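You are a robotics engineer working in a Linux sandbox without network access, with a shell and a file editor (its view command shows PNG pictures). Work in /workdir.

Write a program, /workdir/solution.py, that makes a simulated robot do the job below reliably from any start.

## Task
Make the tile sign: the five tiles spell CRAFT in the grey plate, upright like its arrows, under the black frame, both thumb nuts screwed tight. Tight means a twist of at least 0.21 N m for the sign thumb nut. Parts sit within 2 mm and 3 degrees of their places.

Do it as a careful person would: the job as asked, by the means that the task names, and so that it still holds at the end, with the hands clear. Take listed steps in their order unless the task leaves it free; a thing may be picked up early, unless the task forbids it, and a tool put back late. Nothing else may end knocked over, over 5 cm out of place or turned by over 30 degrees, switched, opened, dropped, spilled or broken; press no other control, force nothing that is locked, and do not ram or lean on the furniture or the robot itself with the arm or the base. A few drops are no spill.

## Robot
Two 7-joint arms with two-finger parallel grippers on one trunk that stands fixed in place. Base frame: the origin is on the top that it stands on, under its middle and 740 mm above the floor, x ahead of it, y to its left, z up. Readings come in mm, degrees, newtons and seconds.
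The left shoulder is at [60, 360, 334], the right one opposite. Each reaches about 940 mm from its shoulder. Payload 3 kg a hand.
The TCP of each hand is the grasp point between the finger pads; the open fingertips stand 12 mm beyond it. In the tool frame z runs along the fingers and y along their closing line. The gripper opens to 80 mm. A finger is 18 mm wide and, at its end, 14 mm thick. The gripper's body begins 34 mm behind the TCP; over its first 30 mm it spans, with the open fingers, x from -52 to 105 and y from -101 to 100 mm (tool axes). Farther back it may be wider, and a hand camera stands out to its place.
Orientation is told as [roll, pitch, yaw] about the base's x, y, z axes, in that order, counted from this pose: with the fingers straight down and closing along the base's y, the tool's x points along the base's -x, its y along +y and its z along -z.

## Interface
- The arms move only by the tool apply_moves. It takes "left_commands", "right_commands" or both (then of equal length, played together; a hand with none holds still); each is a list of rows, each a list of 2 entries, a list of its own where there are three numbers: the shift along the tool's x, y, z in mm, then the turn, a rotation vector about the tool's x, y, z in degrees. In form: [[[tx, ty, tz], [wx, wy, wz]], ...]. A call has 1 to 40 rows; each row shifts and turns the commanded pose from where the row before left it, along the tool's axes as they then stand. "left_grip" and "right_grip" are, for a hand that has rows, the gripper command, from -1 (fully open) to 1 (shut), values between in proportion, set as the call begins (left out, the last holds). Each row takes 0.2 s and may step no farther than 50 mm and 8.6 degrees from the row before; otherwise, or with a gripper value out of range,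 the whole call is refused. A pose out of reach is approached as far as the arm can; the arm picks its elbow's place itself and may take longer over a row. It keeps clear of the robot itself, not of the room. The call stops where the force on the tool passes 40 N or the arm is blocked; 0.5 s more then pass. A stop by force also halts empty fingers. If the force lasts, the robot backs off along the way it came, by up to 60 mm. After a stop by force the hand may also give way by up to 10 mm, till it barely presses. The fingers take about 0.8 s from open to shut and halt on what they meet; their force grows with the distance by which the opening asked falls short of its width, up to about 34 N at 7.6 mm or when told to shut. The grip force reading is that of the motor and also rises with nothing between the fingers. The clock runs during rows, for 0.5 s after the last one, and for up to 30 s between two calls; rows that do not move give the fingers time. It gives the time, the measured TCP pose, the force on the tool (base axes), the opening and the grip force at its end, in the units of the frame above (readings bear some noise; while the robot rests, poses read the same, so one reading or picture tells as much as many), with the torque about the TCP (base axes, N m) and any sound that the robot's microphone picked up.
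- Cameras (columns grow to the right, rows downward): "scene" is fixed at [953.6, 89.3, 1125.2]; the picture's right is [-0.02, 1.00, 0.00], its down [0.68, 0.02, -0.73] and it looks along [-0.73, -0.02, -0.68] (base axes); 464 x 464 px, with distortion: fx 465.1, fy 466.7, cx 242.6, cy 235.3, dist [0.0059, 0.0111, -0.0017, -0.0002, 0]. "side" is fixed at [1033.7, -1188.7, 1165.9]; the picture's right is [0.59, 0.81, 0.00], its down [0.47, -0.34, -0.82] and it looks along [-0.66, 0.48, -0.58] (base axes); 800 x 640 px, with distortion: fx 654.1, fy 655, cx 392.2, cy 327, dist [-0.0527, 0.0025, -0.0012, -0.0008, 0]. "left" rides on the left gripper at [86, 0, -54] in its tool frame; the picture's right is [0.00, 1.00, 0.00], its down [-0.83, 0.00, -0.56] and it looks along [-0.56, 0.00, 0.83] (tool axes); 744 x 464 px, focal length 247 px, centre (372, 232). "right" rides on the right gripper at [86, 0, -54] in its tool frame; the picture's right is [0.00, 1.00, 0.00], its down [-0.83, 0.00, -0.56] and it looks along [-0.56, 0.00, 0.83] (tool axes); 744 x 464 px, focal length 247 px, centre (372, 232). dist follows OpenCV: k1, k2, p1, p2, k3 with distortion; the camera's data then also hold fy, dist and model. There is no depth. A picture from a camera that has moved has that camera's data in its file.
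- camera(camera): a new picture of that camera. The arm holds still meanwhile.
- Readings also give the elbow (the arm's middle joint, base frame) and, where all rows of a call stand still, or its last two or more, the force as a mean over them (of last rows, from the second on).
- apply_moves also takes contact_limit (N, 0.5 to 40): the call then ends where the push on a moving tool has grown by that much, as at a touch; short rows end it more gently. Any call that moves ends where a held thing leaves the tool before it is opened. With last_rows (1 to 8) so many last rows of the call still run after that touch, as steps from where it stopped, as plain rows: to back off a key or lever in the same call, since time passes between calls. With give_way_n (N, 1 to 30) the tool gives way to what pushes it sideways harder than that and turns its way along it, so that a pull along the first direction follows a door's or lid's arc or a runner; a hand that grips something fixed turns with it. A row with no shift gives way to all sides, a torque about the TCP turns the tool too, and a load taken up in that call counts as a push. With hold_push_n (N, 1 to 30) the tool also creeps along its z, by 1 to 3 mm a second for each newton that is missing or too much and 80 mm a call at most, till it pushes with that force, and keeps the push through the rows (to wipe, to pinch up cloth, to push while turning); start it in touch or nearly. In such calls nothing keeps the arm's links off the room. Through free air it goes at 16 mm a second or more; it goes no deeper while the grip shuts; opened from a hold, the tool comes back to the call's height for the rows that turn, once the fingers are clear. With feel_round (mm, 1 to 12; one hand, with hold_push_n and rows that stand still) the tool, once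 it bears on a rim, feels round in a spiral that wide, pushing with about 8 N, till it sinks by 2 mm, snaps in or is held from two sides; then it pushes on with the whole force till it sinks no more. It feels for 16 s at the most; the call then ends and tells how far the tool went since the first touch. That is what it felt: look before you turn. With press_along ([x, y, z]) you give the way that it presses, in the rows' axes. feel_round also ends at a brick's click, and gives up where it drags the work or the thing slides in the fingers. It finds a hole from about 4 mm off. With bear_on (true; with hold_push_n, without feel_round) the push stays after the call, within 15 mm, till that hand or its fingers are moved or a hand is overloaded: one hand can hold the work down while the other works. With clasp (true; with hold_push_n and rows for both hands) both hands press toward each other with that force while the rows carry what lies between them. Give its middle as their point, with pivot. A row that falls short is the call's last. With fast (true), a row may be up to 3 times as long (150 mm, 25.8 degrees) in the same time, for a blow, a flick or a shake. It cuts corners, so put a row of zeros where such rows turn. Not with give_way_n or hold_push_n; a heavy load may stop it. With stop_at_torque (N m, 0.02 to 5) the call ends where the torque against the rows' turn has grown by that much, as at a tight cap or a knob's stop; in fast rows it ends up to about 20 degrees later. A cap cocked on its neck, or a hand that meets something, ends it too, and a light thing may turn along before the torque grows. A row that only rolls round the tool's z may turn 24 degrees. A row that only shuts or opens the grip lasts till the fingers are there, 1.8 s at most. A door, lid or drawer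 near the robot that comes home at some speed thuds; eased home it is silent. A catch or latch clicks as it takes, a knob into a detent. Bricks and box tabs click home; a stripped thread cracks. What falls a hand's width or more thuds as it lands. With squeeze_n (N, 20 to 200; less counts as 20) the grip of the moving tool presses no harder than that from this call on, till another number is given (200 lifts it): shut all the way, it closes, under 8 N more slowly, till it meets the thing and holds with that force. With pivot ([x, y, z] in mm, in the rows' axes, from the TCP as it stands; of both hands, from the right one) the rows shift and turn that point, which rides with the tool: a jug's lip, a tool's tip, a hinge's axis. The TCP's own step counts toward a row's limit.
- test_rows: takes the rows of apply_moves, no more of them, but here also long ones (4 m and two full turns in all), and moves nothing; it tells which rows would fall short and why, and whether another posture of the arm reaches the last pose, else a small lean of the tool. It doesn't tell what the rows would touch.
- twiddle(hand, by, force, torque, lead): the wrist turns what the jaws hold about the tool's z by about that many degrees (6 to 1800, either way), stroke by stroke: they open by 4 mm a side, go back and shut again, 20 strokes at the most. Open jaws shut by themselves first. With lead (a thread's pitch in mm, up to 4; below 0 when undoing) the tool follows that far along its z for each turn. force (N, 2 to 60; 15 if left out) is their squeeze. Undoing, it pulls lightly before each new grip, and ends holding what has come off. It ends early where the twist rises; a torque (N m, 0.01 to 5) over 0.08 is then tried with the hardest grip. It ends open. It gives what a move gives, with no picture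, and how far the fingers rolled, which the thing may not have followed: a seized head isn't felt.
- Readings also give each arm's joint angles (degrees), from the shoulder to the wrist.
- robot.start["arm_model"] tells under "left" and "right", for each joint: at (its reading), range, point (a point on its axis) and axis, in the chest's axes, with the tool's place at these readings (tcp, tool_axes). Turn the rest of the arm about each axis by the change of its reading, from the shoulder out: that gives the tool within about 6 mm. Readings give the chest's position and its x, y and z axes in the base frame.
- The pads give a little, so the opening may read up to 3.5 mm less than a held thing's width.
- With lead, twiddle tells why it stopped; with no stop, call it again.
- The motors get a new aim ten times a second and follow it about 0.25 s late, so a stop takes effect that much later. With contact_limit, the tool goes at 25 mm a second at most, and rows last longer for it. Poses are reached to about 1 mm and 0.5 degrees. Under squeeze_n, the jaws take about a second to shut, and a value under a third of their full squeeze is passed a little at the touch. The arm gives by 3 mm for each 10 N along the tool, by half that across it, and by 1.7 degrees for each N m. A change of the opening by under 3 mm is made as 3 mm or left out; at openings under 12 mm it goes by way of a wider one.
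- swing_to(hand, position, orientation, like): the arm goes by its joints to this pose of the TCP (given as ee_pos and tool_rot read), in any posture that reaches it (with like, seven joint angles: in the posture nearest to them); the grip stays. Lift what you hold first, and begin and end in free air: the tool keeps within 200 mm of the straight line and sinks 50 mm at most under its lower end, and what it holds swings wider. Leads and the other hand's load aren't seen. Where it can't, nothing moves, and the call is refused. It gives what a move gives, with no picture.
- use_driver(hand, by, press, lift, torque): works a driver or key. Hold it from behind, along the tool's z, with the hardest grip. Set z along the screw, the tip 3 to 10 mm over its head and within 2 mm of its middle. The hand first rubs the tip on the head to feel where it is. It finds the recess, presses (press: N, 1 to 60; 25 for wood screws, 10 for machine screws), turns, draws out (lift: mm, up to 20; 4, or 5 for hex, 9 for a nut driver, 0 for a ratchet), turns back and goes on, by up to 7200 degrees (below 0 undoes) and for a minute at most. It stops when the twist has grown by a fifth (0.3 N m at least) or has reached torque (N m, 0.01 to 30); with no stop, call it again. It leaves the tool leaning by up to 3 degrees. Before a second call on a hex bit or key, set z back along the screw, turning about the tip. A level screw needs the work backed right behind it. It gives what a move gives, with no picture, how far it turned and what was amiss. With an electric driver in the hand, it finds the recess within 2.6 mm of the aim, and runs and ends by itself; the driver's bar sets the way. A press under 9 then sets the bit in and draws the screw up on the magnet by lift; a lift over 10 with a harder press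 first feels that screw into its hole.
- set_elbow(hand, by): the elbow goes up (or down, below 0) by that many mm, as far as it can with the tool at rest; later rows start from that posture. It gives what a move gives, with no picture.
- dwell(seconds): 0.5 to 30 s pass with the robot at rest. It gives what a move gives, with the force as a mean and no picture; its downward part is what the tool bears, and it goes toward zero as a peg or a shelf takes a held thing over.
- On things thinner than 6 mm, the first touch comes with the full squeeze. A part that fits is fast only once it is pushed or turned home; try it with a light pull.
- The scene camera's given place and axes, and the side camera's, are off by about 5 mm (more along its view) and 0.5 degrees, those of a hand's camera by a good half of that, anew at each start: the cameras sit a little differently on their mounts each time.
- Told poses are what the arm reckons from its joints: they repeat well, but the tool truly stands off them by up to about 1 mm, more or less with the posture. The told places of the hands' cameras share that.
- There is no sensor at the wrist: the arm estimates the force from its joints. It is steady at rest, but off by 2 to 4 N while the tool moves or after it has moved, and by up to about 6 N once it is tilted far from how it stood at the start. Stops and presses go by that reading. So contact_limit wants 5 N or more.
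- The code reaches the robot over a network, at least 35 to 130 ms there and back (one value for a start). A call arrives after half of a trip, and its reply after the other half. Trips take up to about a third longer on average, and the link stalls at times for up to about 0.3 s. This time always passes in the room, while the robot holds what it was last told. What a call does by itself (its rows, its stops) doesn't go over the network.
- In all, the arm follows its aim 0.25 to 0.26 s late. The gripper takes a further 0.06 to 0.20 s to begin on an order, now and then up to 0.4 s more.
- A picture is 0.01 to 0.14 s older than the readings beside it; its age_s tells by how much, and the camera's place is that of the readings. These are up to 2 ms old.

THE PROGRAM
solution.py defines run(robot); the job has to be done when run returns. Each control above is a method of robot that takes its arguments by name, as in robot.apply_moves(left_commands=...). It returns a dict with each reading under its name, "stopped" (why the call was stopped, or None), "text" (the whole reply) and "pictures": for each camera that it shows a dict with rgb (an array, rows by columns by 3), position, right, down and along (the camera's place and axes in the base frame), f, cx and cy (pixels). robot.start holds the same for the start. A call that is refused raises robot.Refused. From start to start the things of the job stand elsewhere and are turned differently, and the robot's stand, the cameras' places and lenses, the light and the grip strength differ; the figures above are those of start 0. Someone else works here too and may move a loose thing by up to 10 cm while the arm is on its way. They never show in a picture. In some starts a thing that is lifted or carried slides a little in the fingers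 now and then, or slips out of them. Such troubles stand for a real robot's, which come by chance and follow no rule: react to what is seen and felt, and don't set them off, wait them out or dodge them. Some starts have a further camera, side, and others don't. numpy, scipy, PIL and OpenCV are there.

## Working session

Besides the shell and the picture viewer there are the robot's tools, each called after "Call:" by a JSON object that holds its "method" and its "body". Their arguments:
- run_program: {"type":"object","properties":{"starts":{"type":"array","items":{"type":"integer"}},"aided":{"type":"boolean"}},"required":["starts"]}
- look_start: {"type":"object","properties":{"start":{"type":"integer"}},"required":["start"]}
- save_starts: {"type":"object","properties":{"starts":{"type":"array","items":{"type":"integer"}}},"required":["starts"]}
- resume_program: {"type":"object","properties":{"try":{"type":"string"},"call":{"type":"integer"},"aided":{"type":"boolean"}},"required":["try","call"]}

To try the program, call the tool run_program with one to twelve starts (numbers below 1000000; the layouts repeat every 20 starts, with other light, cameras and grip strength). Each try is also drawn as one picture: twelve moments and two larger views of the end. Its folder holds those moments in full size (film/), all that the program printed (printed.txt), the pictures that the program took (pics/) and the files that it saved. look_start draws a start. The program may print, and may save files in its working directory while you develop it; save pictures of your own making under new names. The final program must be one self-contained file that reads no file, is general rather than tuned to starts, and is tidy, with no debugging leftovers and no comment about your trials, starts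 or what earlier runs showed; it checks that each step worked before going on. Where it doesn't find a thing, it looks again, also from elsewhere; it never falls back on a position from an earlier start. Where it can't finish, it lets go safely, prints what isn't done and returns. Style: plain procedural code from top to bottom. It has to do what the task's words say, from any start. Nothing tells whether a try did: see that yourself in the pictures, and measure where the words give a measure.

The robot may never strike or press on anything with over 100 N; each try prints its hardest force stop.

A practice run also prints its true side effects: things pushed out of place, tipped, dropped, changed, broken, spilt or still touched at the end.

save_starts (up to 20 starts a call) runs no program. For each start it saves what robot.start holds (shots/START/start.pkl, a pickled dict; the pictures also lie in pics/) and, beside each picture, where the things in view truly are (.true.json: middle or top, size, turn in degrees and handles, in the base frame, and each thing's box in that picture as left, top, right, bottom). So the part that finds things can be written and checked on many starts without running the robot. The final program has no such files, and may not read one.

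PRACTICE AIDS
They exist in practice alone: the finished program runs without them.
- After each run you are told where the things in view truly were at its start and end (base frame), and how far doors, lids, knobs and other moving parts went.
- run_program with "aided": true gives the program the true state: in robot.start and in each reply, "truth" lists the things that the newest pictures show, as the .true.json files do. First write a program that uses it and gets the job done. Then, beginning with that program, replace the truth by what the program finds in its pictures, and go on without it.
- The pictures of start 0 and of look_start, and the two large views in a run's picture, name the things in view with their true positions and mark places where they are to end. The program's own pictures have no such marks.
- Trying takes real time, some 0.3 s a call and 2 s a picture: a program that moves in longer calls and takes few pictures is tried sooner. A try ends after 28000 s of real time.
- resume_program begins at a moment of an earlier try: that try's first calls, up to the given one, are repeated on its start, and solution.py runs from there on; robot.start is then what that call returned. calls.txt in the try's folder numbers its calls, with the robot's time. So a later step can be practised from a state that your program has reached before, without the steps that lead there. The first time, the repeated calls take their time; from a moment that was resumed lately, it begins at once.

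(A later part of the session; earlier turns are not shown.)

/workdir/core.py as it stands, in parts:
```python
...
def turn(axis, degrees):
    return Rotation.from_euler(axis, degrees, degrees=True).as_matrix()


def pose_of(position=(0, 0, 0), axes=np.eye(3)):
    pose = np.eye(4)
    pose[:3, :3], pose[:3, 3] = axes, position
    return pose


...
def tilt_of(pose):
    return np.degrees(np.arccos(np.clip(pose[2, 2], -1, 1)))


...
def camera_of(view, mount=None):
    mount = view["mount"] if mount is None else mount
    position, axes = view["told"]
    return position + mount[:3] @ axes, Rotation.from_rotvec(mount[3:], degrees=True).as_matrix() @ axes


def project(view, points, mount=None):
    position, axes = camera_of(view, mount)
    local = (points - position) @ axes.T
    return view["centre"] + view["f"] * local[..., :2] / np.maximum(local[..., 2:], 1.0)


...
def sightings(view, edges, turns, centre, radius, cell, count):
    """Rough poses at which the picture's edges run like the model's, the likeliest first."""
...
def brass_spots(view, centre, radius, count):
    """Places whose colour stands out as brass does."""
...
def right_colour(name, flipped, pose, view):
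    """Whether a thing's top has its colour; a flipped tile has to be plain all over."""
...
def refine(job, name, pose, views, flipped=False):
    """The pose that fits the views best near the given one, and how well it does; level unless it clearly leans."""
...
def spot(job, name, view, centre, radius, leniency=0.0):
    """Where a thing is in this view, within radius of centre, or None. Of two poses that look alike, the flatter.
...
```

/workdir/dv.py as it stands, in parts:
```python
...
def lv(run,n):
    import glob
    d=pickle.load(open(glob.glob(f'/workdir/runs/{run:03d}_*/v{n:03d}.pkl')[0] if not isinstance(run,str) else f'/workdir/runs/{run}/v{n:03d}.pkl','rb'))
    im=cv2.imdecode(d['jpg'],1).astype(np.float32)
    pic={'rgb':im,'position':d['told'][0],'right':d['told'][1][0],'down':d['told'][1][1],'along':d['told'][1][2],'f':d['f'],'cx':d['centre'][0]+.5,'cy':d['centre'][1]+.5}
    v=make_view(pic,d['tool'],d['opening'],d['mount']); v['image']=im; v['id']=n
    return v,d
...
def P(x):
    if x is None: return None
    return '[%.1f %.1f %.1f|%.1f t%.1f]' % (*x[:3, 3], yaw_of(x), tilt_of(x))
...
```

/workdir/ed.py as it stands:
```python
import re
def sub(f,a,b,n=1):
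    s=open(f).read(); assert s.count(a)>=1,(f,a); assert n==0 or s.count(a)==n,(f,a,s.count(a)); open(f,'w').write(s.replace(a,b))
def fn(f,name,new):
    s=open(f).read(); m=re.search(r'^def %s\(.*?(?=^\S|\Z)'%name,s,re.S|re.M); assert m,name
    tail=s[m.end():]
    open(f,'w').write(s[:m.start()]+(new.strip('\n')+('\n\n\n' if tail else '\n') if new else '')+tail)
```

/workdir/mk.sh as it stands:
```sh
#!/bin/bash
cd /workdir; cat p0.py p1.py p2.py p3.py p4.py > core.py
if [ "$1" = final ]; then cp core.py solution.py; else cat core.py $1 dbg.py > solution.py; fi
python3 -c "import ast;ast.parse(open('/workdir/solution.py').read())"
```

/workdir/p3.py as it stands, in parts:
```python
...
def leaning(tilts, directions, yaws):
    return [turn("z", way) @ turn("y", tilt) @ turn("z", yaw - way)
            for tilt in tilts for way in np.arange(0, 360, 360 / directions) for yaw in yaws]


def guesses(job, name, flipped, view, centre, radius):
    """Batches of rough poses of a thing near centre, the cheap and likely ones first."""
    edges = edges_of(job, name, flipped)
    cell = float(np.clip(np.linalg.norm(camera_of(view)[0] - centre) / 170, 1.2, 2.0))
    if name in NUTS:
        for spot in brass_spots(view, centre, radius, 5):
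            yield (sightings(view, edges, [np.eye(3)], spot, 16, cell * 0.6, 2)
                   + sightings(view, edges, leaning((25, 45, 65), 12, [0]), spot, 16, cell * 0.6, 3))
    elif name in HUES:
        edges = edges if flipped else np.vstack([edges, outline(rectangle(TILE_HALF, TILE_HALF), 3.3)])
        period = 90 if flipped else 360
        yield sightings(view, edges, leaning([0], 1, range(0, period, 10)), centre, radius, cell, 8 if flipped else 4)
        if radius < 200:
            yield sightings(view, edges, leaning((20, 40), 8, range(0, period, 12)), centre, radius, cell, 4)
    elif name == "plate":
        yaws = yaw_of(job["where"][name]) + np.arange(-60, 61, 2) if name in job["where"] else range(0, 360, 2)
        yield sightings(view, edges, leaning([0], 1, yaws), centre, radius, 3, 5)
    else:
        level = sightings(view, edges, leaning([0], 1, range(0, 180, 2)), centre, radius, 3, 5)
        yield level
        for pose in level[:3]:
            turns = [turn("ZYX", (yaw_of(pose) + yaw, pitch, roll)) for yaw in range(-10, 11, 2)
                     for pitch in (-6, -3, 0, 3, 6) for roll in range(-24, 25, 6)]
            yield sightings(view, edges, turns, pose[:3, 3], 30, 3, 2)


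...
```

View /workdir/v/edge.png

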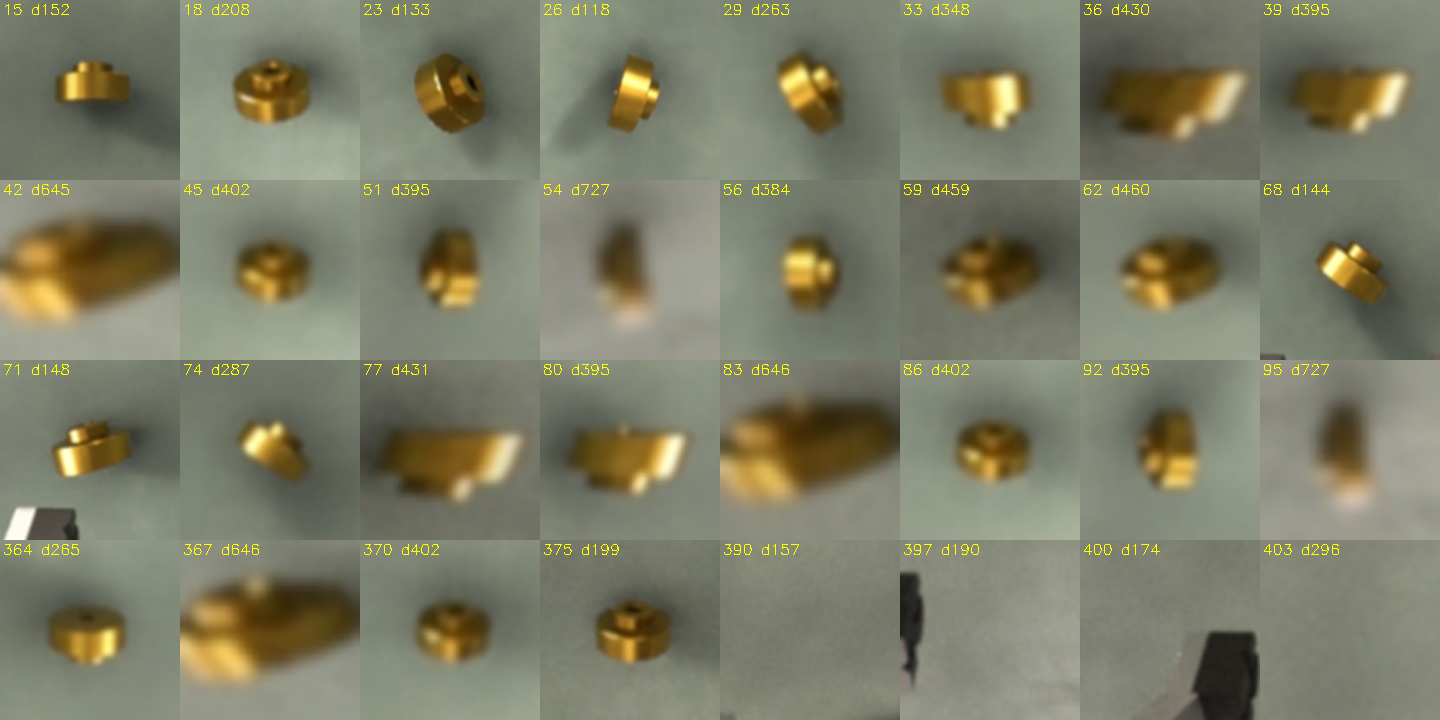

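```bash
cd /workdir && cat > /tmp/e2.py <<'EOF'
exec(open('/workdir/dv.py').read())
import glob,time
ns=[n for n in sorted(int(f[-7:-4]) for f in glob.glob('runs/046_start169/v*.pkl')) if 10<n<378]
T=pose_of((515.8,-227.8,14.4),turn('z',183)@turn('y',90)); N=T@pose_of((0,0,-9.9),turn('x',180))
seen=[]
for n in ns:
    v,d=lv(46,n); job=d['job']
    c=np.array([521,-228,14.0]); px=project(v,c); cam=camera_of(v)[0]; dist=np.linalg.norm(cam-c)
    if not(20<px[0]<724 and 20<px[1]<400) or dist>470 or any(np.linalg.norm(cam-s)<25 for s in seen): continue
    seen.append(cam)
    f=(cam-c)@T[:3,2]/dist; fl=f>0
    p,sh=refine(job,'second nut',T if fl else N,[v],fl)
    t=time.time(); r=spot(job,'second nut',v,(500,-200,18),140); t=time.time()-t
    print(n,'d%d face %.2f'%(dist,f),'| true fit',P(p),'%.2f'%sh,right_colour('second nut',fl,p,v),'| spot',P(r),job['flipped']['second nut'],'%.1fs'%t)
EOF
python3 /tmp/e2.py
```

```text
15 d152 face -0.11 | true fit [524.1 -227.4 11.2|1.7 t95.0] 0.00 True | spot None False 0.7s
18 d208 face 0.52 | true fit [515.7 -227.9 15.2|-175.7 t89.7] 0.80 True | spot [515.9 -227.9 15.1|1.7 t89.4] True 0.9s
23 d133 face 0.50 | true fit [514.6 -228.2 16.3|-173.3 t89.2] 0.51 True | spot None False 1.2s
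26 d119 face -0.06 | true fit [524.9 -226.4 14.1|5.3 t91.4] 0.55 True | spot None False 0.8s
29 d263 face 0.25 | true fit [515.9 -227.5 13.5|-178.3 t89.5] 0.52 True | spot None False 0.7s
33 d348 face -0.07 | true fit [524.5 -227.3 13.8|3.7 t93.2] 0.48 True | spot None False 1.0s
36 d429 face -0.09 | true fit [526.2 -230.6 17.0|1.6 t93.2] 0.00 True | spot None False 0.4s
39 d395 face -0.10 | true fit [526.2 -230.5 16.6|2.8 t88.8] 0.00 True | spot None False 0.5s
45 d402 face 0.53 | true fit [518.1 -227.5 11.4|-177.8 t91.3] 0.81 True | spot None False 1.0s
51 d394 face 0.28 | true fit [516.4 -228.6 14.6|-177.9 t91.7] 0.53 True | spot None False 0.4s
56 d385 face 0.29 | true fit [516.6 -225.9 12.4|-177.3 t90.5] 0.67 True | spot None False 0.5s
59 d459 face 0.42 | true fit [516.4 -228.4 14.2|-176.9 t90.9] 0.63 True | spot None False 0.4s
68 d144 face 0.14 | true fit [515.5 -228.0 20.8|179.1 t94.9] 0.00 True | spot None True 1.0s
71 d148 face 0.17 | true fit [516.0 -227.7 16.2|178.3 t93.2] 0.45 True | spot None True 0.6s
74 d287 face 0.07 | true fit [515.2 -222.4 19.9|-177.4 t91.9] 0.55 True | spot None True 0.5s
109 d146 face -0.12 | true fit [525.4 -227.0 14.0|2.9 t89.3] 0.00 True | spot None True 0.9s
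138 d137 face -0.64 | true fit [524.8 -228.2 14.2|3.8 t89.6] 0.83 True | spot [525.4 -227.8 14.9|0.3 t88.6] False 0.9s
141 d134 face -0.72 | true fit [526.2 -227.7 15.3|2.1 t89.6] 0.94 True | spot None True 0.7s
144 d256 face -0.34 | true fit [525.1 -228.1 12.6|3.4 t89.3] 0.77 True | spot None True 1.0s
167 d136 face -0.14 | true fit [525.5 -234.3 10.6|3.9 t89.9] 0.00 True | spot None True 0.6s
220 d196 face -0.46 | true fit [525.5 -227.5 15.0|4.1 t89.1] 0.79 True | spot None True 0.3s
223 d194 face -0.29 | true fit [525.8 -227.6 14.6|4.5 t88.2] 0.61 True | spot None True 1.1s
226 d265 face -0.34 | true fit [525.3 -227.9 12.9|4.3 t88.9] 0.72 True | spot None True 0.7s
233 d198 face -0.32 | true fit [525.6 -228.7 12.5|3.2 t88.6] 0.00 True | spot None True 0.6s
236 d197 face 0.01 | true fit [516.3 -230.3 21.5|-178.1 t90.7] 0.00 True | spot None True 0.5s
239 d267 face -0.24 | true fit [525.9 -228.4 13.0|3.3 t89.0] 0.00 True | spot None True 0.5s
375 d199 face 0.46 | true fit [516.0 -227.7 15.3|-176.5 t90.5] 0.76 True | spot None True 0.3s
```

```bash
cd /workdir && cat > /tmp/t.py <<'EOF'
import sys; sys.path.insert(0,'/workdir')
from ed import *
sub('p3.py','''        for spot in brass_spots(view, centre, radius, 5):
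            yield (sightings(view, edges, [np.eye(3)], spot, 16, cell * 0.6, 2)
                   + sightings(view, edges, leaning((25, 45, 65), 12, [0]), spot, 16, cell * 0.6, 3))
''','''        lies = ([np.eye(3)], 2), (leaning((25, 45, 65), 12, [0]), 3), (leaning([90], 24, [0]), 3)
        for place in brass_spots(view, centre, radius, 5):
            yield [pose for turns, count in lies for pose in sightings(view, edges, turns, place, 16, cell * 0.6, count)]
''')
EOF
python3 /tmp/t.py; ./mk.sh; python3 /tmp/e2.py | cut -d'|' -f1,4,5
```

```text
15 d152 face -0.11 | spot None False 1.2s
18 d208 face 0.52 | spot [515.9 -227.9 15.1|1.7 t89.4] True 1.3s
23 d133 face 0.50 | spot None False 2.9s
26 d119 face -0.06 | spot None False 1.4s
29 d263 face 0.25 | spot None False 1.3s
33 d348 face -0.07 | spot None False 1.8s
36 d429 face -0.09 | spot None False 0.8s
39 d395 face -0.10 | spot None False 0.8s
45 d402 face 0.53 | spot [515.8 -227.8 15.2|-1.1 t91.7] True 1.6s
51 d394 face 0.28 | spot None False 0.7s
56 d385 face 0.29 | spot None False 0.7s
59 d459 face 0.42 | spot None False 1.0s
68 d144 face 0.14 | spot None True 2.2s
71 d148 face 0.17 | spot None True 1.4s
74 d287 face 0.07 | spot None True 0.8s
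109 d146 face -0.12 | spot None True 1.0s
138 d137 face -0.64 | spot [525.4 -227.8 14.9|-0.1 t89.1] False 1.5s
141 d134 face -0.72 | spot [526.4 -227.9 15.3|-3.6 t91.1] False 1.5s
144 d256 face -0.34 | spot [525.4 -228.1 13.7|0.2 t90.2] False 1.6s
167 d136 face -0.14 | spot None True 1.0s
220 d196 face -0.46 | spot [525.1 -227.9 14.1|-0.6 t89.4] False 0.5s
223 d194 face -0.29 | spot None True 1.9s
226 d265 face -0.34 | spot [525.0 -228.0 12.3|-0.7 t89.4] False 1.2s
233 d198 face -0.32 | spot [525.8 -228.3 13.3|0.2 t89.1] False 1.0s
236 d197 face 0.01 | spot None True 1.0s
239 d267 face -0.24 | spot None True 0.8s
375 d199 face 0.46 | spot [515.5 -227.6 16.3|-1.4 t91.0] True 0.5s
```

```bash
cd /workdir && cat > /tmp/e3.py <<'EOF'
exec(open('/workdir/dv.py').read())
import glob,re,time
tot=0;diff=0
for rd in sorted(glob.glob('runs/%s_*'%sys.argv[1])):
    run=rd.split('/')[-1]; last=None
    for l in open(rd+'/printed.txt'):
        m=re.match(r'\s*spot  (\w+ nut) v(\d+) [\[(](.*?)[\])] (\d+) ?([\d.]*) = (.*)',l)
        if not m: continue
        name,n,c,rad,len_,res=m.groups()
        if last!=n: v,d=lv(run,int(n)); job=d['job']; last=n
        r=spot(job,name,v,[float(x) for x in c.split()],int(rad),float(len_ or 0))
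        if r is not None and rad=='300': job['where'][name]=r
        tot+=1
        old=None if 'None' in res else [float(x) for x in re.findall(r'-?[\d.]+',res)]
        if (old is None)!=(r is None) or old and (np.linalg.norm(r[:3,3]-old[:3])>2.5 or abs(tilt_of(r)-old[4])>6):
            diff+=1; print(run,name,n,rad,res.strip(),'->',P(r),job['flipped'][name])
print(tot,diff)
EOF
python3 /tmp/e3.py 044 > /tmp/o1.txt & python3 /tmp/e3.py 039 > /tmp/o2.txt; wait; cat /tmp/o1.txt /tmp/o2.txt
```

```text
044_start320 second nut 5 300 P[351.8 -345.3 23.4|-0.0 t0.0] -> [349.7 -346.0 19.8|0.0 t0.0] False
85 1
039_start198 second nut 368 25 P[235.0 333.4 19.0|-0.9 t46.2] -> None False
105 1
```

```bash
cd /workdir && cat mk.sh && ./mk.sh final && awk 'length>120 {print FILENAME": "FNR": "length}' solution.py core.py; wc -l solution.py; python3 -m pyflakes solution.py 2>&1 | head
```

```text
#!/bin/bash
cd /workdir; cat p0.py p1.py p2.py p3.py p4.py > core.py
if [ "$1" = final ]; then cp core.py solution.py; else cat core.py $1 dbg.py > solution.py; fi
python3 -c "import ast;ast.parse(open('/workdir/solution.py').read())"
solution.py: 685: 121
core.py: 685: 121
1475 solution.py
python3.13: No module named pyflakes
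```

```bash
cd /workdir && cat p0.py p1.py
```

```text
"""Makes the tile sign: five letter tiles into the plate, the frame over them, two thumb nuts tight.

Things are found by matching their edges in the pictures of the hand cameras. Lengths are in mm, angles in
degrees, and a pose is a 4 x 4 matrix in the base frame. A part's origin is the middle of its top face.
"""
import itertools

import cv2
import numpy as np
from scipy.spatial.transform import Rotation

# ---------------------------------------------------------------- the parts

WORD = "CRAFT"
PITCH = 58.0
PLATE_TOP = 11.0
TILE_HALF, TILE_THICK = 26.7, 10.0
FRAME_THICK, RAIL_MIDDLE, RAIL_WIDTH, WINDOW = 6.0, 33.2, 18.2, (140.1, 24.15)
STUD_AT, STUD_TOP = 160.0, 39.0
NUT_RADIUS, NUT_DISC, NUT_HEIGHT = 14.35, 9.9, 15.0
NUTS = ("first nut", "second nut")
PARTS = (*WORD, "frame", *NUTS)
HUES = {"C": 0, "R": 52, "A": 125, "F": 203, "T": 273}
ARROW = [(0, 16.7), (-11.8, 1.6), (-4.25, 1.6), (-4.25, -17), (4.25, -17), (4.25, 1.6), (11.8, 1.6)]
LETTERS = {
    "C": [(-6.4, 16.4), (-9.9, 14.2), (-12.0, 12.4), (-14.8, 6.9), (-15.3, 4.4), (-15.4, -2.4), (-14.7, -6.2),
          (-13.4, -9.6), (-11.9, -11.7), (-9.1, -14.3), (-4.1, -16.3), (0.6, -16.6), (5.2, -16.5),
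          (10.9, -15.2), (12.1, -14.0), (12.7, -12.4), (12.7, -9.6), (11.4, -5.6), (10.2, -4.6), (9.0, -4.6),
          (2.7, -6.4), (1.1, -6.4), (-0.1, -5.8), (-1.7, -2.8), (-1.9, 2.5), (-0.9, 5.9), (1.1, 7.5),
          (3.4, 7.5), (9.2, 6.2), (11.1, 6.7), (12.0, 8.6), (12.9, 11.9), (12.5, 15.4), (9.8, 17.3),
          (5.2, 18.1), (-0.8, 18.0)],
    "R": [(-15.0, 15.3), (-15.3, 13.4), (-15.1, -14.3), (-13.9, -15.0), (-12.0, -15.3), (-3.4, -14.5),
          (-2.8, -13.3), (-2.9, -5.6), (-2.5, -5.2), (-2.0, -6.0), (0.4, -13.7), (1.1, -14.8), (6.9, -15.3),
          (10.9, -14.8), (13.4, -13.9), (13.9, -12.8), (13.6, -11.1), (9.3, -3.2), (9.3, -2.8), (11.9, 0.6),
          (12.6, 2.6), (13.0, 5.5), (12.8, 10.3), (10.8, 13.8), (6.5, 16.0), (1.0, 16.5), (-11.9, 16.3)],
    "A": [(5.0, 15.7), (-3.4, 15.8), (-6.9, 15.2), (-8.7, 14.4), (-16.7, -12.1), (-15.9, -13.2), (-14.1, -13.8),
          (-11.1, -14.4), (-4.7, -14.0), (-3.7, -13.1), (-3.4, -10.3), (-2.1, -9.7), (0.4, -9.8), (1.0, -12.9),
          (2.4, -13.9), (10.5, -14.5), (12.6, -13.8), (13.9, -13.0), (13.3, -10.1), (6.0, 14.4)],
    "F": [(11.1, 17.9), (-9.6, 17.9), (-12.3, 17.4), (-13.4, 15.9), (-13.3, -12.7), (-13.1, -16.3),
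          (-10.4, -16.8), (-5.9, -16.7), (0.3, -15.8), (0.3, -5.7), (8.5, -5.8), (9.4, -5.1), (10.3, -2.0),
          (10.3, 2.1), (9.8, 4.0), (8.3, 4.3), (0.8, 3.9), (0.2, 4.3), (0.2, 7.0), (0.8, 7.2), (10.5, 6.7),
          (11.1, 7.5), (11.6, 11.1), (11.5, 16.4)],
    "T": [(-14.1, 17.3), (-14.9, 16.5), (-15.6, 13.8), (-15.8, 8.5), (-15.1, 5.6), (-13.9, 4.9), (-8.6, 5.0),
          (-8.0, 4.5), (-8.0, -15.0), (-7.0, -15.8), (0.7, -15.8), (4.6, -15.1), (5.2, -14.5), (5.1, 4.6),
          (5.7, 5.1), (10.6, 5.1), (11.9, 5.9), (13.0, 11.5), (12.5, 16.7), (11.6, 17.2)],
}


# ---------------------------------------------------------------- poses

def turn(axis, degrees):
    return Rotation.from_euler(axis, degrees, degrees=True).as_matrix()


def pose_of(position=(0, 0, 0), axes=np.eye(3)):
    pose = np.eye(4)
    pose[:3, :3], pose[:3, 3] = axes, position
    return pose


def shifted(pose, by):
    return pose_of(pose[:3, 3] + by, pose[:3, :3])


def at_height(pose, z):
    return shifted(pose, (0, 0, z - pose[2, 3]))


def carry(pose, points):
    return np.asarray(points, float) @ pose[:3, :3].T + pose[:3, 3]


def yaw_of(pose):
    return np.degrees(np.arctan2(pose[1, 0] - pose[0, 1], pose[0, 0] + pose[1, 1]))


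def tilt_of(pose):
    return np.degrees(np.arccos(np.clip(pose[2, 2], -1, 1)))


def levelled(pose):
    return pose_of(pose[:3, 3], turn("z", yaw_of(pose)))


def angle_between(a, b):
    return np.degrees(Rotation.from_matrix(a[:3, :3].T @ b[:3, :3]).magnitude())


def apart(a, b):
    """Distance between two poses as seen from above."""
    return np.linalg.norm(a[:2, 3] - b[:2, 3])


# ---------------------------------------------------------------- edge models

def outline(corners, spacing, z=0.0, wall=0.0, bright=0, plain=False):
    """Samples of a polygon that has its material on the left. A row holds the point, the tangent, the height
    of the wall under the edge, whether the material is the brighter side (1), the darker (-1) or either, and
    whether wall and top look alike."""
    corners = np.array(corners, float)
    sides = np.roll(corners, -1, 0) - corners
    lengths = np.linalg.norm(sides, axis=1)
    ends = np.cumsum(lengths)
    count = int(round(ends[-1] / spacing))
    along = (np.arange(count) + 0.5) * ends[-1] / count
    side = np.searchsorted(ends, along)
    tangents = sides[side] / lengths[side, None]
    points = corners[side] + tangents * (along - ends[side] + lengths[side])[:, None]
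    ones = np.ones((count, 1))
    return np.hstack([points, z * ones, tangents, 0 * ones, wall * ones, bright * ones, plain * ones])


def rectangle(half_x, half_y):
    return np.array([(-half_x, -half_y), (half_x, -half_y), (half_x, half_y), (-half_x, half_y)])


def circle(radius, x=0.0):
    angles = np.linspace(0, 2 * np.pi, 48, endpoint=False)
    return np.column_stack([x + radius * np.cos(angles), radius * np.sin(angles)])


def block(half_x, half_y, height):
    return np.array([(x, y, z) for x, y in rectangle(half_x, half_y) for z in (0, -height)])


def pocket(letter):
    """Where a tile belongs, in the plate's frame."""
    return pose_of(((WORD.index(letter) - 2) * PITCH, 0, TILE_THICK))


def tile_edges(letter, flipped=False):
    if flipped:
        return outline(rectangle(TILE_HALF, TILE_HALF), 1.5, wall=TILE_THICK, plain=True)
    return outline(LETTERS[letter], 1.5, bright=1)


def plate_models(done):
    """Two ways to tell the plate with the parts that are in place, since glare may spoil either."""
    spacing = 2.0 if "frame" in done else 4.0
    marks = np.vstack([outline(LETTERS[letter] + pocket(letter)[:2, 3], spacing, TILE_THICK, bright=1) if letter in done
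                       else outline(ARROW + pocket(letter)[:2, 3], 2.5, bright=-1) for letter in WORD])
    if "frame" in done:
        return marks, frame_edges(TILE_THICK + FRAME_THICK)
    skyline, rim = outline(rectangle(175.7, 42.2), 5.0, -0.7, wall=0.1), outline(rectangle(175.7, 42.2), 3.0, -0.7)
    return np.vstack([skyline, marks]), np.vstack([rim, marks])


def frame_edges(z=0.0):
    return np.vstack([outline(rectangle(175.8, 42.3), 4.0, z, wall=5.6, plain=True),
                      outline(rectangle(*WINDOW)[::-1], 4.0, z, wall=5.6, plain=True)])


def frame_edges_end_on():
    """Seen from an end, the window's long walls may look dark or mirror the plate, so their middles stand for them."""
    edges = frame_edges()
    long_walls = np.abs(np.abs(edges[:, 1]) - WINDOW[1]) < 0.01
    edges[long_walls, 2], edges[long_walls, 6] = -FRAME_THICK / 2, 0
    return np.vstack([edges] + [outline(circle(3.4, end * STUD_AT)[::-1], 0.8, bright=1) for end in (-1, 1)])


def nut_edges(flipped=False):
    disc = outline(circle(NUT_RADIUS), 2.0, wall=NUT_DISC)
    if flipped:
        return np.vstack([disc, outline(circle(7.9), 2.0, 4.2, wall=4.2), outline(circle(3.5)[::-1], 1.2, 4, bright=1)])
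    return np.vstack([disc, outline(circle(3.2)[::-1], 1.2, bright=1)])


# ---------------------------------------------------------------- pictures

def make_view(picture, tool, opening, mount):
    """A picture with its camera, corrected by mount (shift and turn in the camera's axes)."""
    left, _, right = np.linalg.svd(np.array([picture["right"], picture["down"], picture["along"]], float))
    view = {"image": cv2.GaussianBlur(np.asarray(picture["rgb"], np.float32), (0, 0), 0.6),
            "told": (np.array(picture["position"], float), left @ right), "mount": np.array(mount, float),
            "f": picture["f"], "centre": np.array([picture["cx"], picture["cy"]]) - 0.5, "tool": tool}
    view["free"] = np.zeros(view["image"].shape[:2], np.uint8)
    view["free"][4:-46, 4:-4] = 1
    margin = 1.0 if np.any(mount) else 5.0
    for side in (-1, 1):
        finger = [(x, side * (opening / 2 + y), z) for x in (-10 - margin, 10 + margin)
                  for y, z in ((-1 - margin, 12 + margin), (17 + margin, 12 + margin), (-1 - margin, -34), (34, -34))]
        view = hiding(view, carry(tool, finger))
    return view


def camera_of(view, mount=None):
    mount = view["mount"] if mount is None else mount
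    position, axes = view["told"]
    return position + mount[:3] @ axes, Rotation.from_rotvec(mount[3:], degrees=True).as_matrix() @ axes


def project(view, points, mount=None):
    position, axes = camera_of(view, mount)
    local = (points - position) @ axes.T
    return view["centre"] + view["f"] * local[..., :2] / np.maximum(local[..., 2:], 1.0)


def hiding(view, corners):
    """The view without the part of the picture that a convex body covers."""
    free = view["free"].copy()
    hull = cv2.convexHull(np.round(np.clip(project(view, corners), -5000, 5000)).astype(np.int32))
    cv2.fillConvexPoly(free, hull, 0)
    return dict(view, free=free)


def sample(image, pixels, how=cv2.INTER_LINEAR):
    pixels = np.clip(pixels, -1000, 2000).astype(np.float32)
    return cv2.remap(image, pixels[..., 0], pixels[..., 1], how)


def from_above(view, centre, radius, cell):
    """The level plane through centre as seen from above: its points, their colours and which of them are in view."""
    steps = np.arange(-round(radius / cell), round(radius / cell) + 1) * cell
    points = np.stack(np.broadcast_arrays(centre[0] + steps[None], centre[1] + steps[:, None], centre[2]), -1)
    pixels = project(view, points)
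    return points, sample(view["image"], pixels), sample(view["free"], pixels, cv2.INTER_NEAREST)


def peaks(score, spacing, count):
    """Row and column of the highest local maxima."""
    tops = np.argwhere((score >= cv2.dilate(score, np.ones((spacing, spacing), np.uint8))) & (score > 0))
    return [tuple(top) for top in tops[np.argsort(-score[tuple(tops.T)])[:count]]]


def sightings(view, edges, turns, centre, radius, cell, count):
    """Rough poses at which the picture's edges run like the model's, the likeliest first."""
    half = int((np.linalg.norm(edges[:, :2], axis=1) + edges[:, 6]).max() / cell) + 4
    points, colours, free = from_above(view, centre, (round(radius / cell) + half) * cell, cell / 2)
    colours = np.log(colours + 25)
    gx, gy = (cv2.Sobel(colours, cv2.CV_32F, *order, scale=0.25 / cell) for order in ((1, 0), (0, 1)))
    field = np.dstack([(gx * gx - gy * gy).sum(2), 2 * (gx * gy).sum(2)])
    field *= (cv2.erode(free, np.ones((3, 3), np.uint8)) / ((gx * gx + gy * gy).sum(2) + 0.006))[..., None]
    field = np.ascontiguousarray(cv2.GaussianBlur(field, (0, 0), 1.5)[::2, ::2])
    points = points[::2, ::2][half:-half, half:-half]
    eye = camera_of(view)[0] - np.asarray(centre)
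    scores = []
    for axes in turns:
        facing = np.cross(edges[:, 3:6], (0, 0, 1)) @ (eye @ axes) > 0
        skyline = edges[:, :3] - np.outer(facing * edges[:, 6], (0, 0, 1))
        ends = np.stack([skyline, skyline + edges[:, 3:6]]) @ axes.T
        ends = eye[:2] + (ends[..., :2] - eye[:2]) * eye[2] / (eye[2] - ends[..., 2:])
        angles = 2 * np.arctan2(*(ends[1] - ends[0]).T[::-1])
        cells = np.clip(np.round(ends[0] / cell).astype(int) + half, 0, 2 * half)
        template = np.zeros((2 * half + 1, 2 * half + 1, 2), np.float32)
        np.add.at(template, (cells[:, 1], cells[:, 0]), -np.column_stack([np.cos(angles), np.sin(angles)]))
        scores.append(cv2.matchTemplate(field, template, cv2.TM_CCORR))
    scores = np.array(scores)
    return [pose_of(points[top], turns[np.argmax(scores[(slice(None),) + top])])
            for top in peaks(scores.max(0), 7, count)]


def find_edges(view, edges, pose, reach):
    """Looks for each visible edge sample within reach pixels of where the pose puts it. Of a wall that faces the
    camera, the foot is sure to show, and the top may. Samples lost in glare don't count. Each row is given the
    contrast found there, since blur moves an edge toward its darker side."""
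    points, tangents = carry(pose, edges[:, :3]), edges[:, 3:6] @ pose[:3, :3].T
    outward = np.cross(tangents, pose[:3, 2])
    pixels = project(view, points)
    run = project(view, points + tangents) - pixels
    run /= np.linalg.norm(run, axis=1, keepdims=True) + 1e-9
    normals = run[:, ::-1] * (-1, 1)
    feet = edges.copy()
    feet[:, 2] -= edges[:, 6]
    foot_pixels = project(view, carry(pose, feet[:, :3]))
    facing = (edges[:, 6] > 0) & (((camera_of(view)[0] - points) * outward).sum(1) > 0)
    tall = facing & (np.abs(((foot_pixels - pixels) * normals).sum(1)) > 3.5)
    footed = tall | facing & (edges[:, 8] > 0)
    rows = np.vstack([edges[~facing], feet[footed], edges[tall]])
    pixels = np.vstack([pixels[~facing], foot_pixels[footed], pixels[tall]])
    normals = np.vstack([normals[~facing], normals[footed], normals[tall]])
    sure = np.arange(len(rows)) < len(rows) - tall.sum()
    shown = sample(view["free"], pixels[None], cv2.INTER_NEAREST)[0] > 0
    rows, pixels, normals, sure = rows[shown], pixels[shown], normals[shown], sure[shown]
    if not len(rows):
        return rows, pixels, normals, sure, sure, np.zeros(0)
    steps = np.arange(-reach - 1, reach + 1.1, 0.5)
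    profile = sum(sample(view["image"], (pixels + aside * normals[:, ::-1] * (-1, 1))[:, None]
                         + steps[:, None] * normals[:, None], cv2.INTER_CUBIC) for aside in (-1, 0, 1)) / 3
    change = profile[:, :-2] - profile[:, 2:]
    strength = np.where(rows[:, 7:8] == 0, np.linalg.norm(change, axis=2) / 1.73, rows[:, 7:8] * change.mean(2))
    steps = steps[2:-2]
    crest = (strength[:, 1:-1] >= strength[:, :-2]) & (strength[:, 1:-1] >= strength[:, 2:])
    best = np.argmax(crest * strength[:, 1:-1] / (1 + 0.5 * (steps / reach) ** 2), 1)
    index = np.arange(len(rows))
    before, top, after = (strength[index, best + k] for k in (0, 1, 2))
    offsets = steps[best] + 0.25 * np.clip((before - after) / (before - 2 * top + after - 1e-6), -2, 2)
    found = crest[index, best] & (top > 2.0 + 0.03 * profile.mean((1, 2)))
    grey = profile.mean(2)
    washed_out = grey.min(1) > 190
    inner, outer = (grey[index, np.clip(best + 2 + k, 0, grey.shape[1] - 1)] for k in (-3, 3))
    rows[:, 7] = np.tanh(1.5 * np.log((np.maximum(inner, 0) + 10) / (np.maximum(outer, 0) + 10)))
    return rows, pixels + offsets[:, None] * normals, normals, found & ~washed_out, sure & ~washed_out, offsets


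def fit(edges, pose, views, slack, reaches=(5, 3, 2, 1.5, 1.5), mount_slack=(0,) * 6, axes=np.eye(3)):
    """Fits a pose, and with mount_slack also the camera's mount, to the edges in the views.
    slack: how far the pose may be off along and about the axes. Returns the pose, the mount, and the share and
    the number of the visible samples that lie on an edge, both for the worse of the model's two directions."""
    spread = np.concatenate([slack, mount_slack, [0.4]])
    loose = np.flatnonzero(spread)
    values = np.zeros(13)

    def moved(x):
        spin = Rotation.from_rotvec(axes @ x[3:6], degrees=True).as_matrix()
        return pose_of(pose[:3, 3] + axes @ x[:3], spin @ pose[:3, :3])

    def seen_with(x):
        return [dict(view, mount=view["mount"] + x[6:12]) for view in views]

    def misses(x):
        now = moved(x)
        return np.concatenate([(((project(view, carry(now, rows[:, :3])) - hits) * normals).sum(1)
                                + x[12] * rows[:, 7])[found]
                               for view, (rows, hits, normals, found, _, _) in zip(seen_with(x), matches)])

    for reach in reaches:
        matches = [find_edges(view, edges, moved(values), reach) for view in seen_with(values)]
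        miss = misses(values)
        if len(miss) < 12:
            return pose, views[0]["mount"], 0.0, 0.0
        slopes = np.column_stack([misses(values + 0.01 * np.eye(13)[k]) - miss for k in loose]) / 0.01
        step = np.zeros(len(loose))
        for scale in (1.0, 0.5, 0.3, 0.25):
            weights = 1 / (1 + ((miss + slopes @ step) / (scale * reach)) ** 2) ** 2 / (0.4 * reach) ** 2
            step = -np.linalg.solve((slopes.T * weights) @ slopes + np.diag(spread[loose] ** -2.0),
                                    slopes.T @ (weights * miss) + values[loose] / spread[loose] ** 2)
        values[loose] += step
    on_edge, lengthwise = [], []
    for view in seen_with(values):
        rows, _, _, found, sure, offsets = find_edges(view, edges, moved(values), 3)
        on_edge.append((found & (np.abs(offsets - values[12] * rows[:, 7]) < 0.8))[sure])
        lengthwise.append((np.abs(rows[:, 3]) > 0.707)[sure])
    on_edge, lengthwise = np.concatenate(on_edge), np.concatenate(lengthwise)
    groups = [on_edge[lengthwise], on_edge[~lengthwise]]
    share = min([group.mean() for group in groups if len(group) > 5], default=0.0)
    return moved(values), views[0]["mount"] + values[6:12], share, min(group.sum() for group in groups)


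def brass_spots(view, centre, radius, count):
    """Places whose colour stands out as brass does."""
    points, colours, free = from_above(view, centre, radius + 40, 2.0)
    red, green, blue = np.moveaxis(np.log(colours + 12), 2, 0)
    brass = np.clip(np.minimum(2 * green - red - blue, 6 * (red - green) + 0.6), 0, 0.9) * free
    around = cv2.morphologyEx(cv2.GaussianBlur(brass, (0, 0), 1.5), cv2.MORPH_TOPHAT, np.ones((21, 21), np.uint8))
    score = cv2.GaussianBlur(around, (0, 0), 4) - cv2.GaussianBlur(around, (0, 0), 12) - 0.03
    return [points[20:-20, 20:-20][top] for top in peaks(score[20:-20, 20:-20], 15, count)]
```

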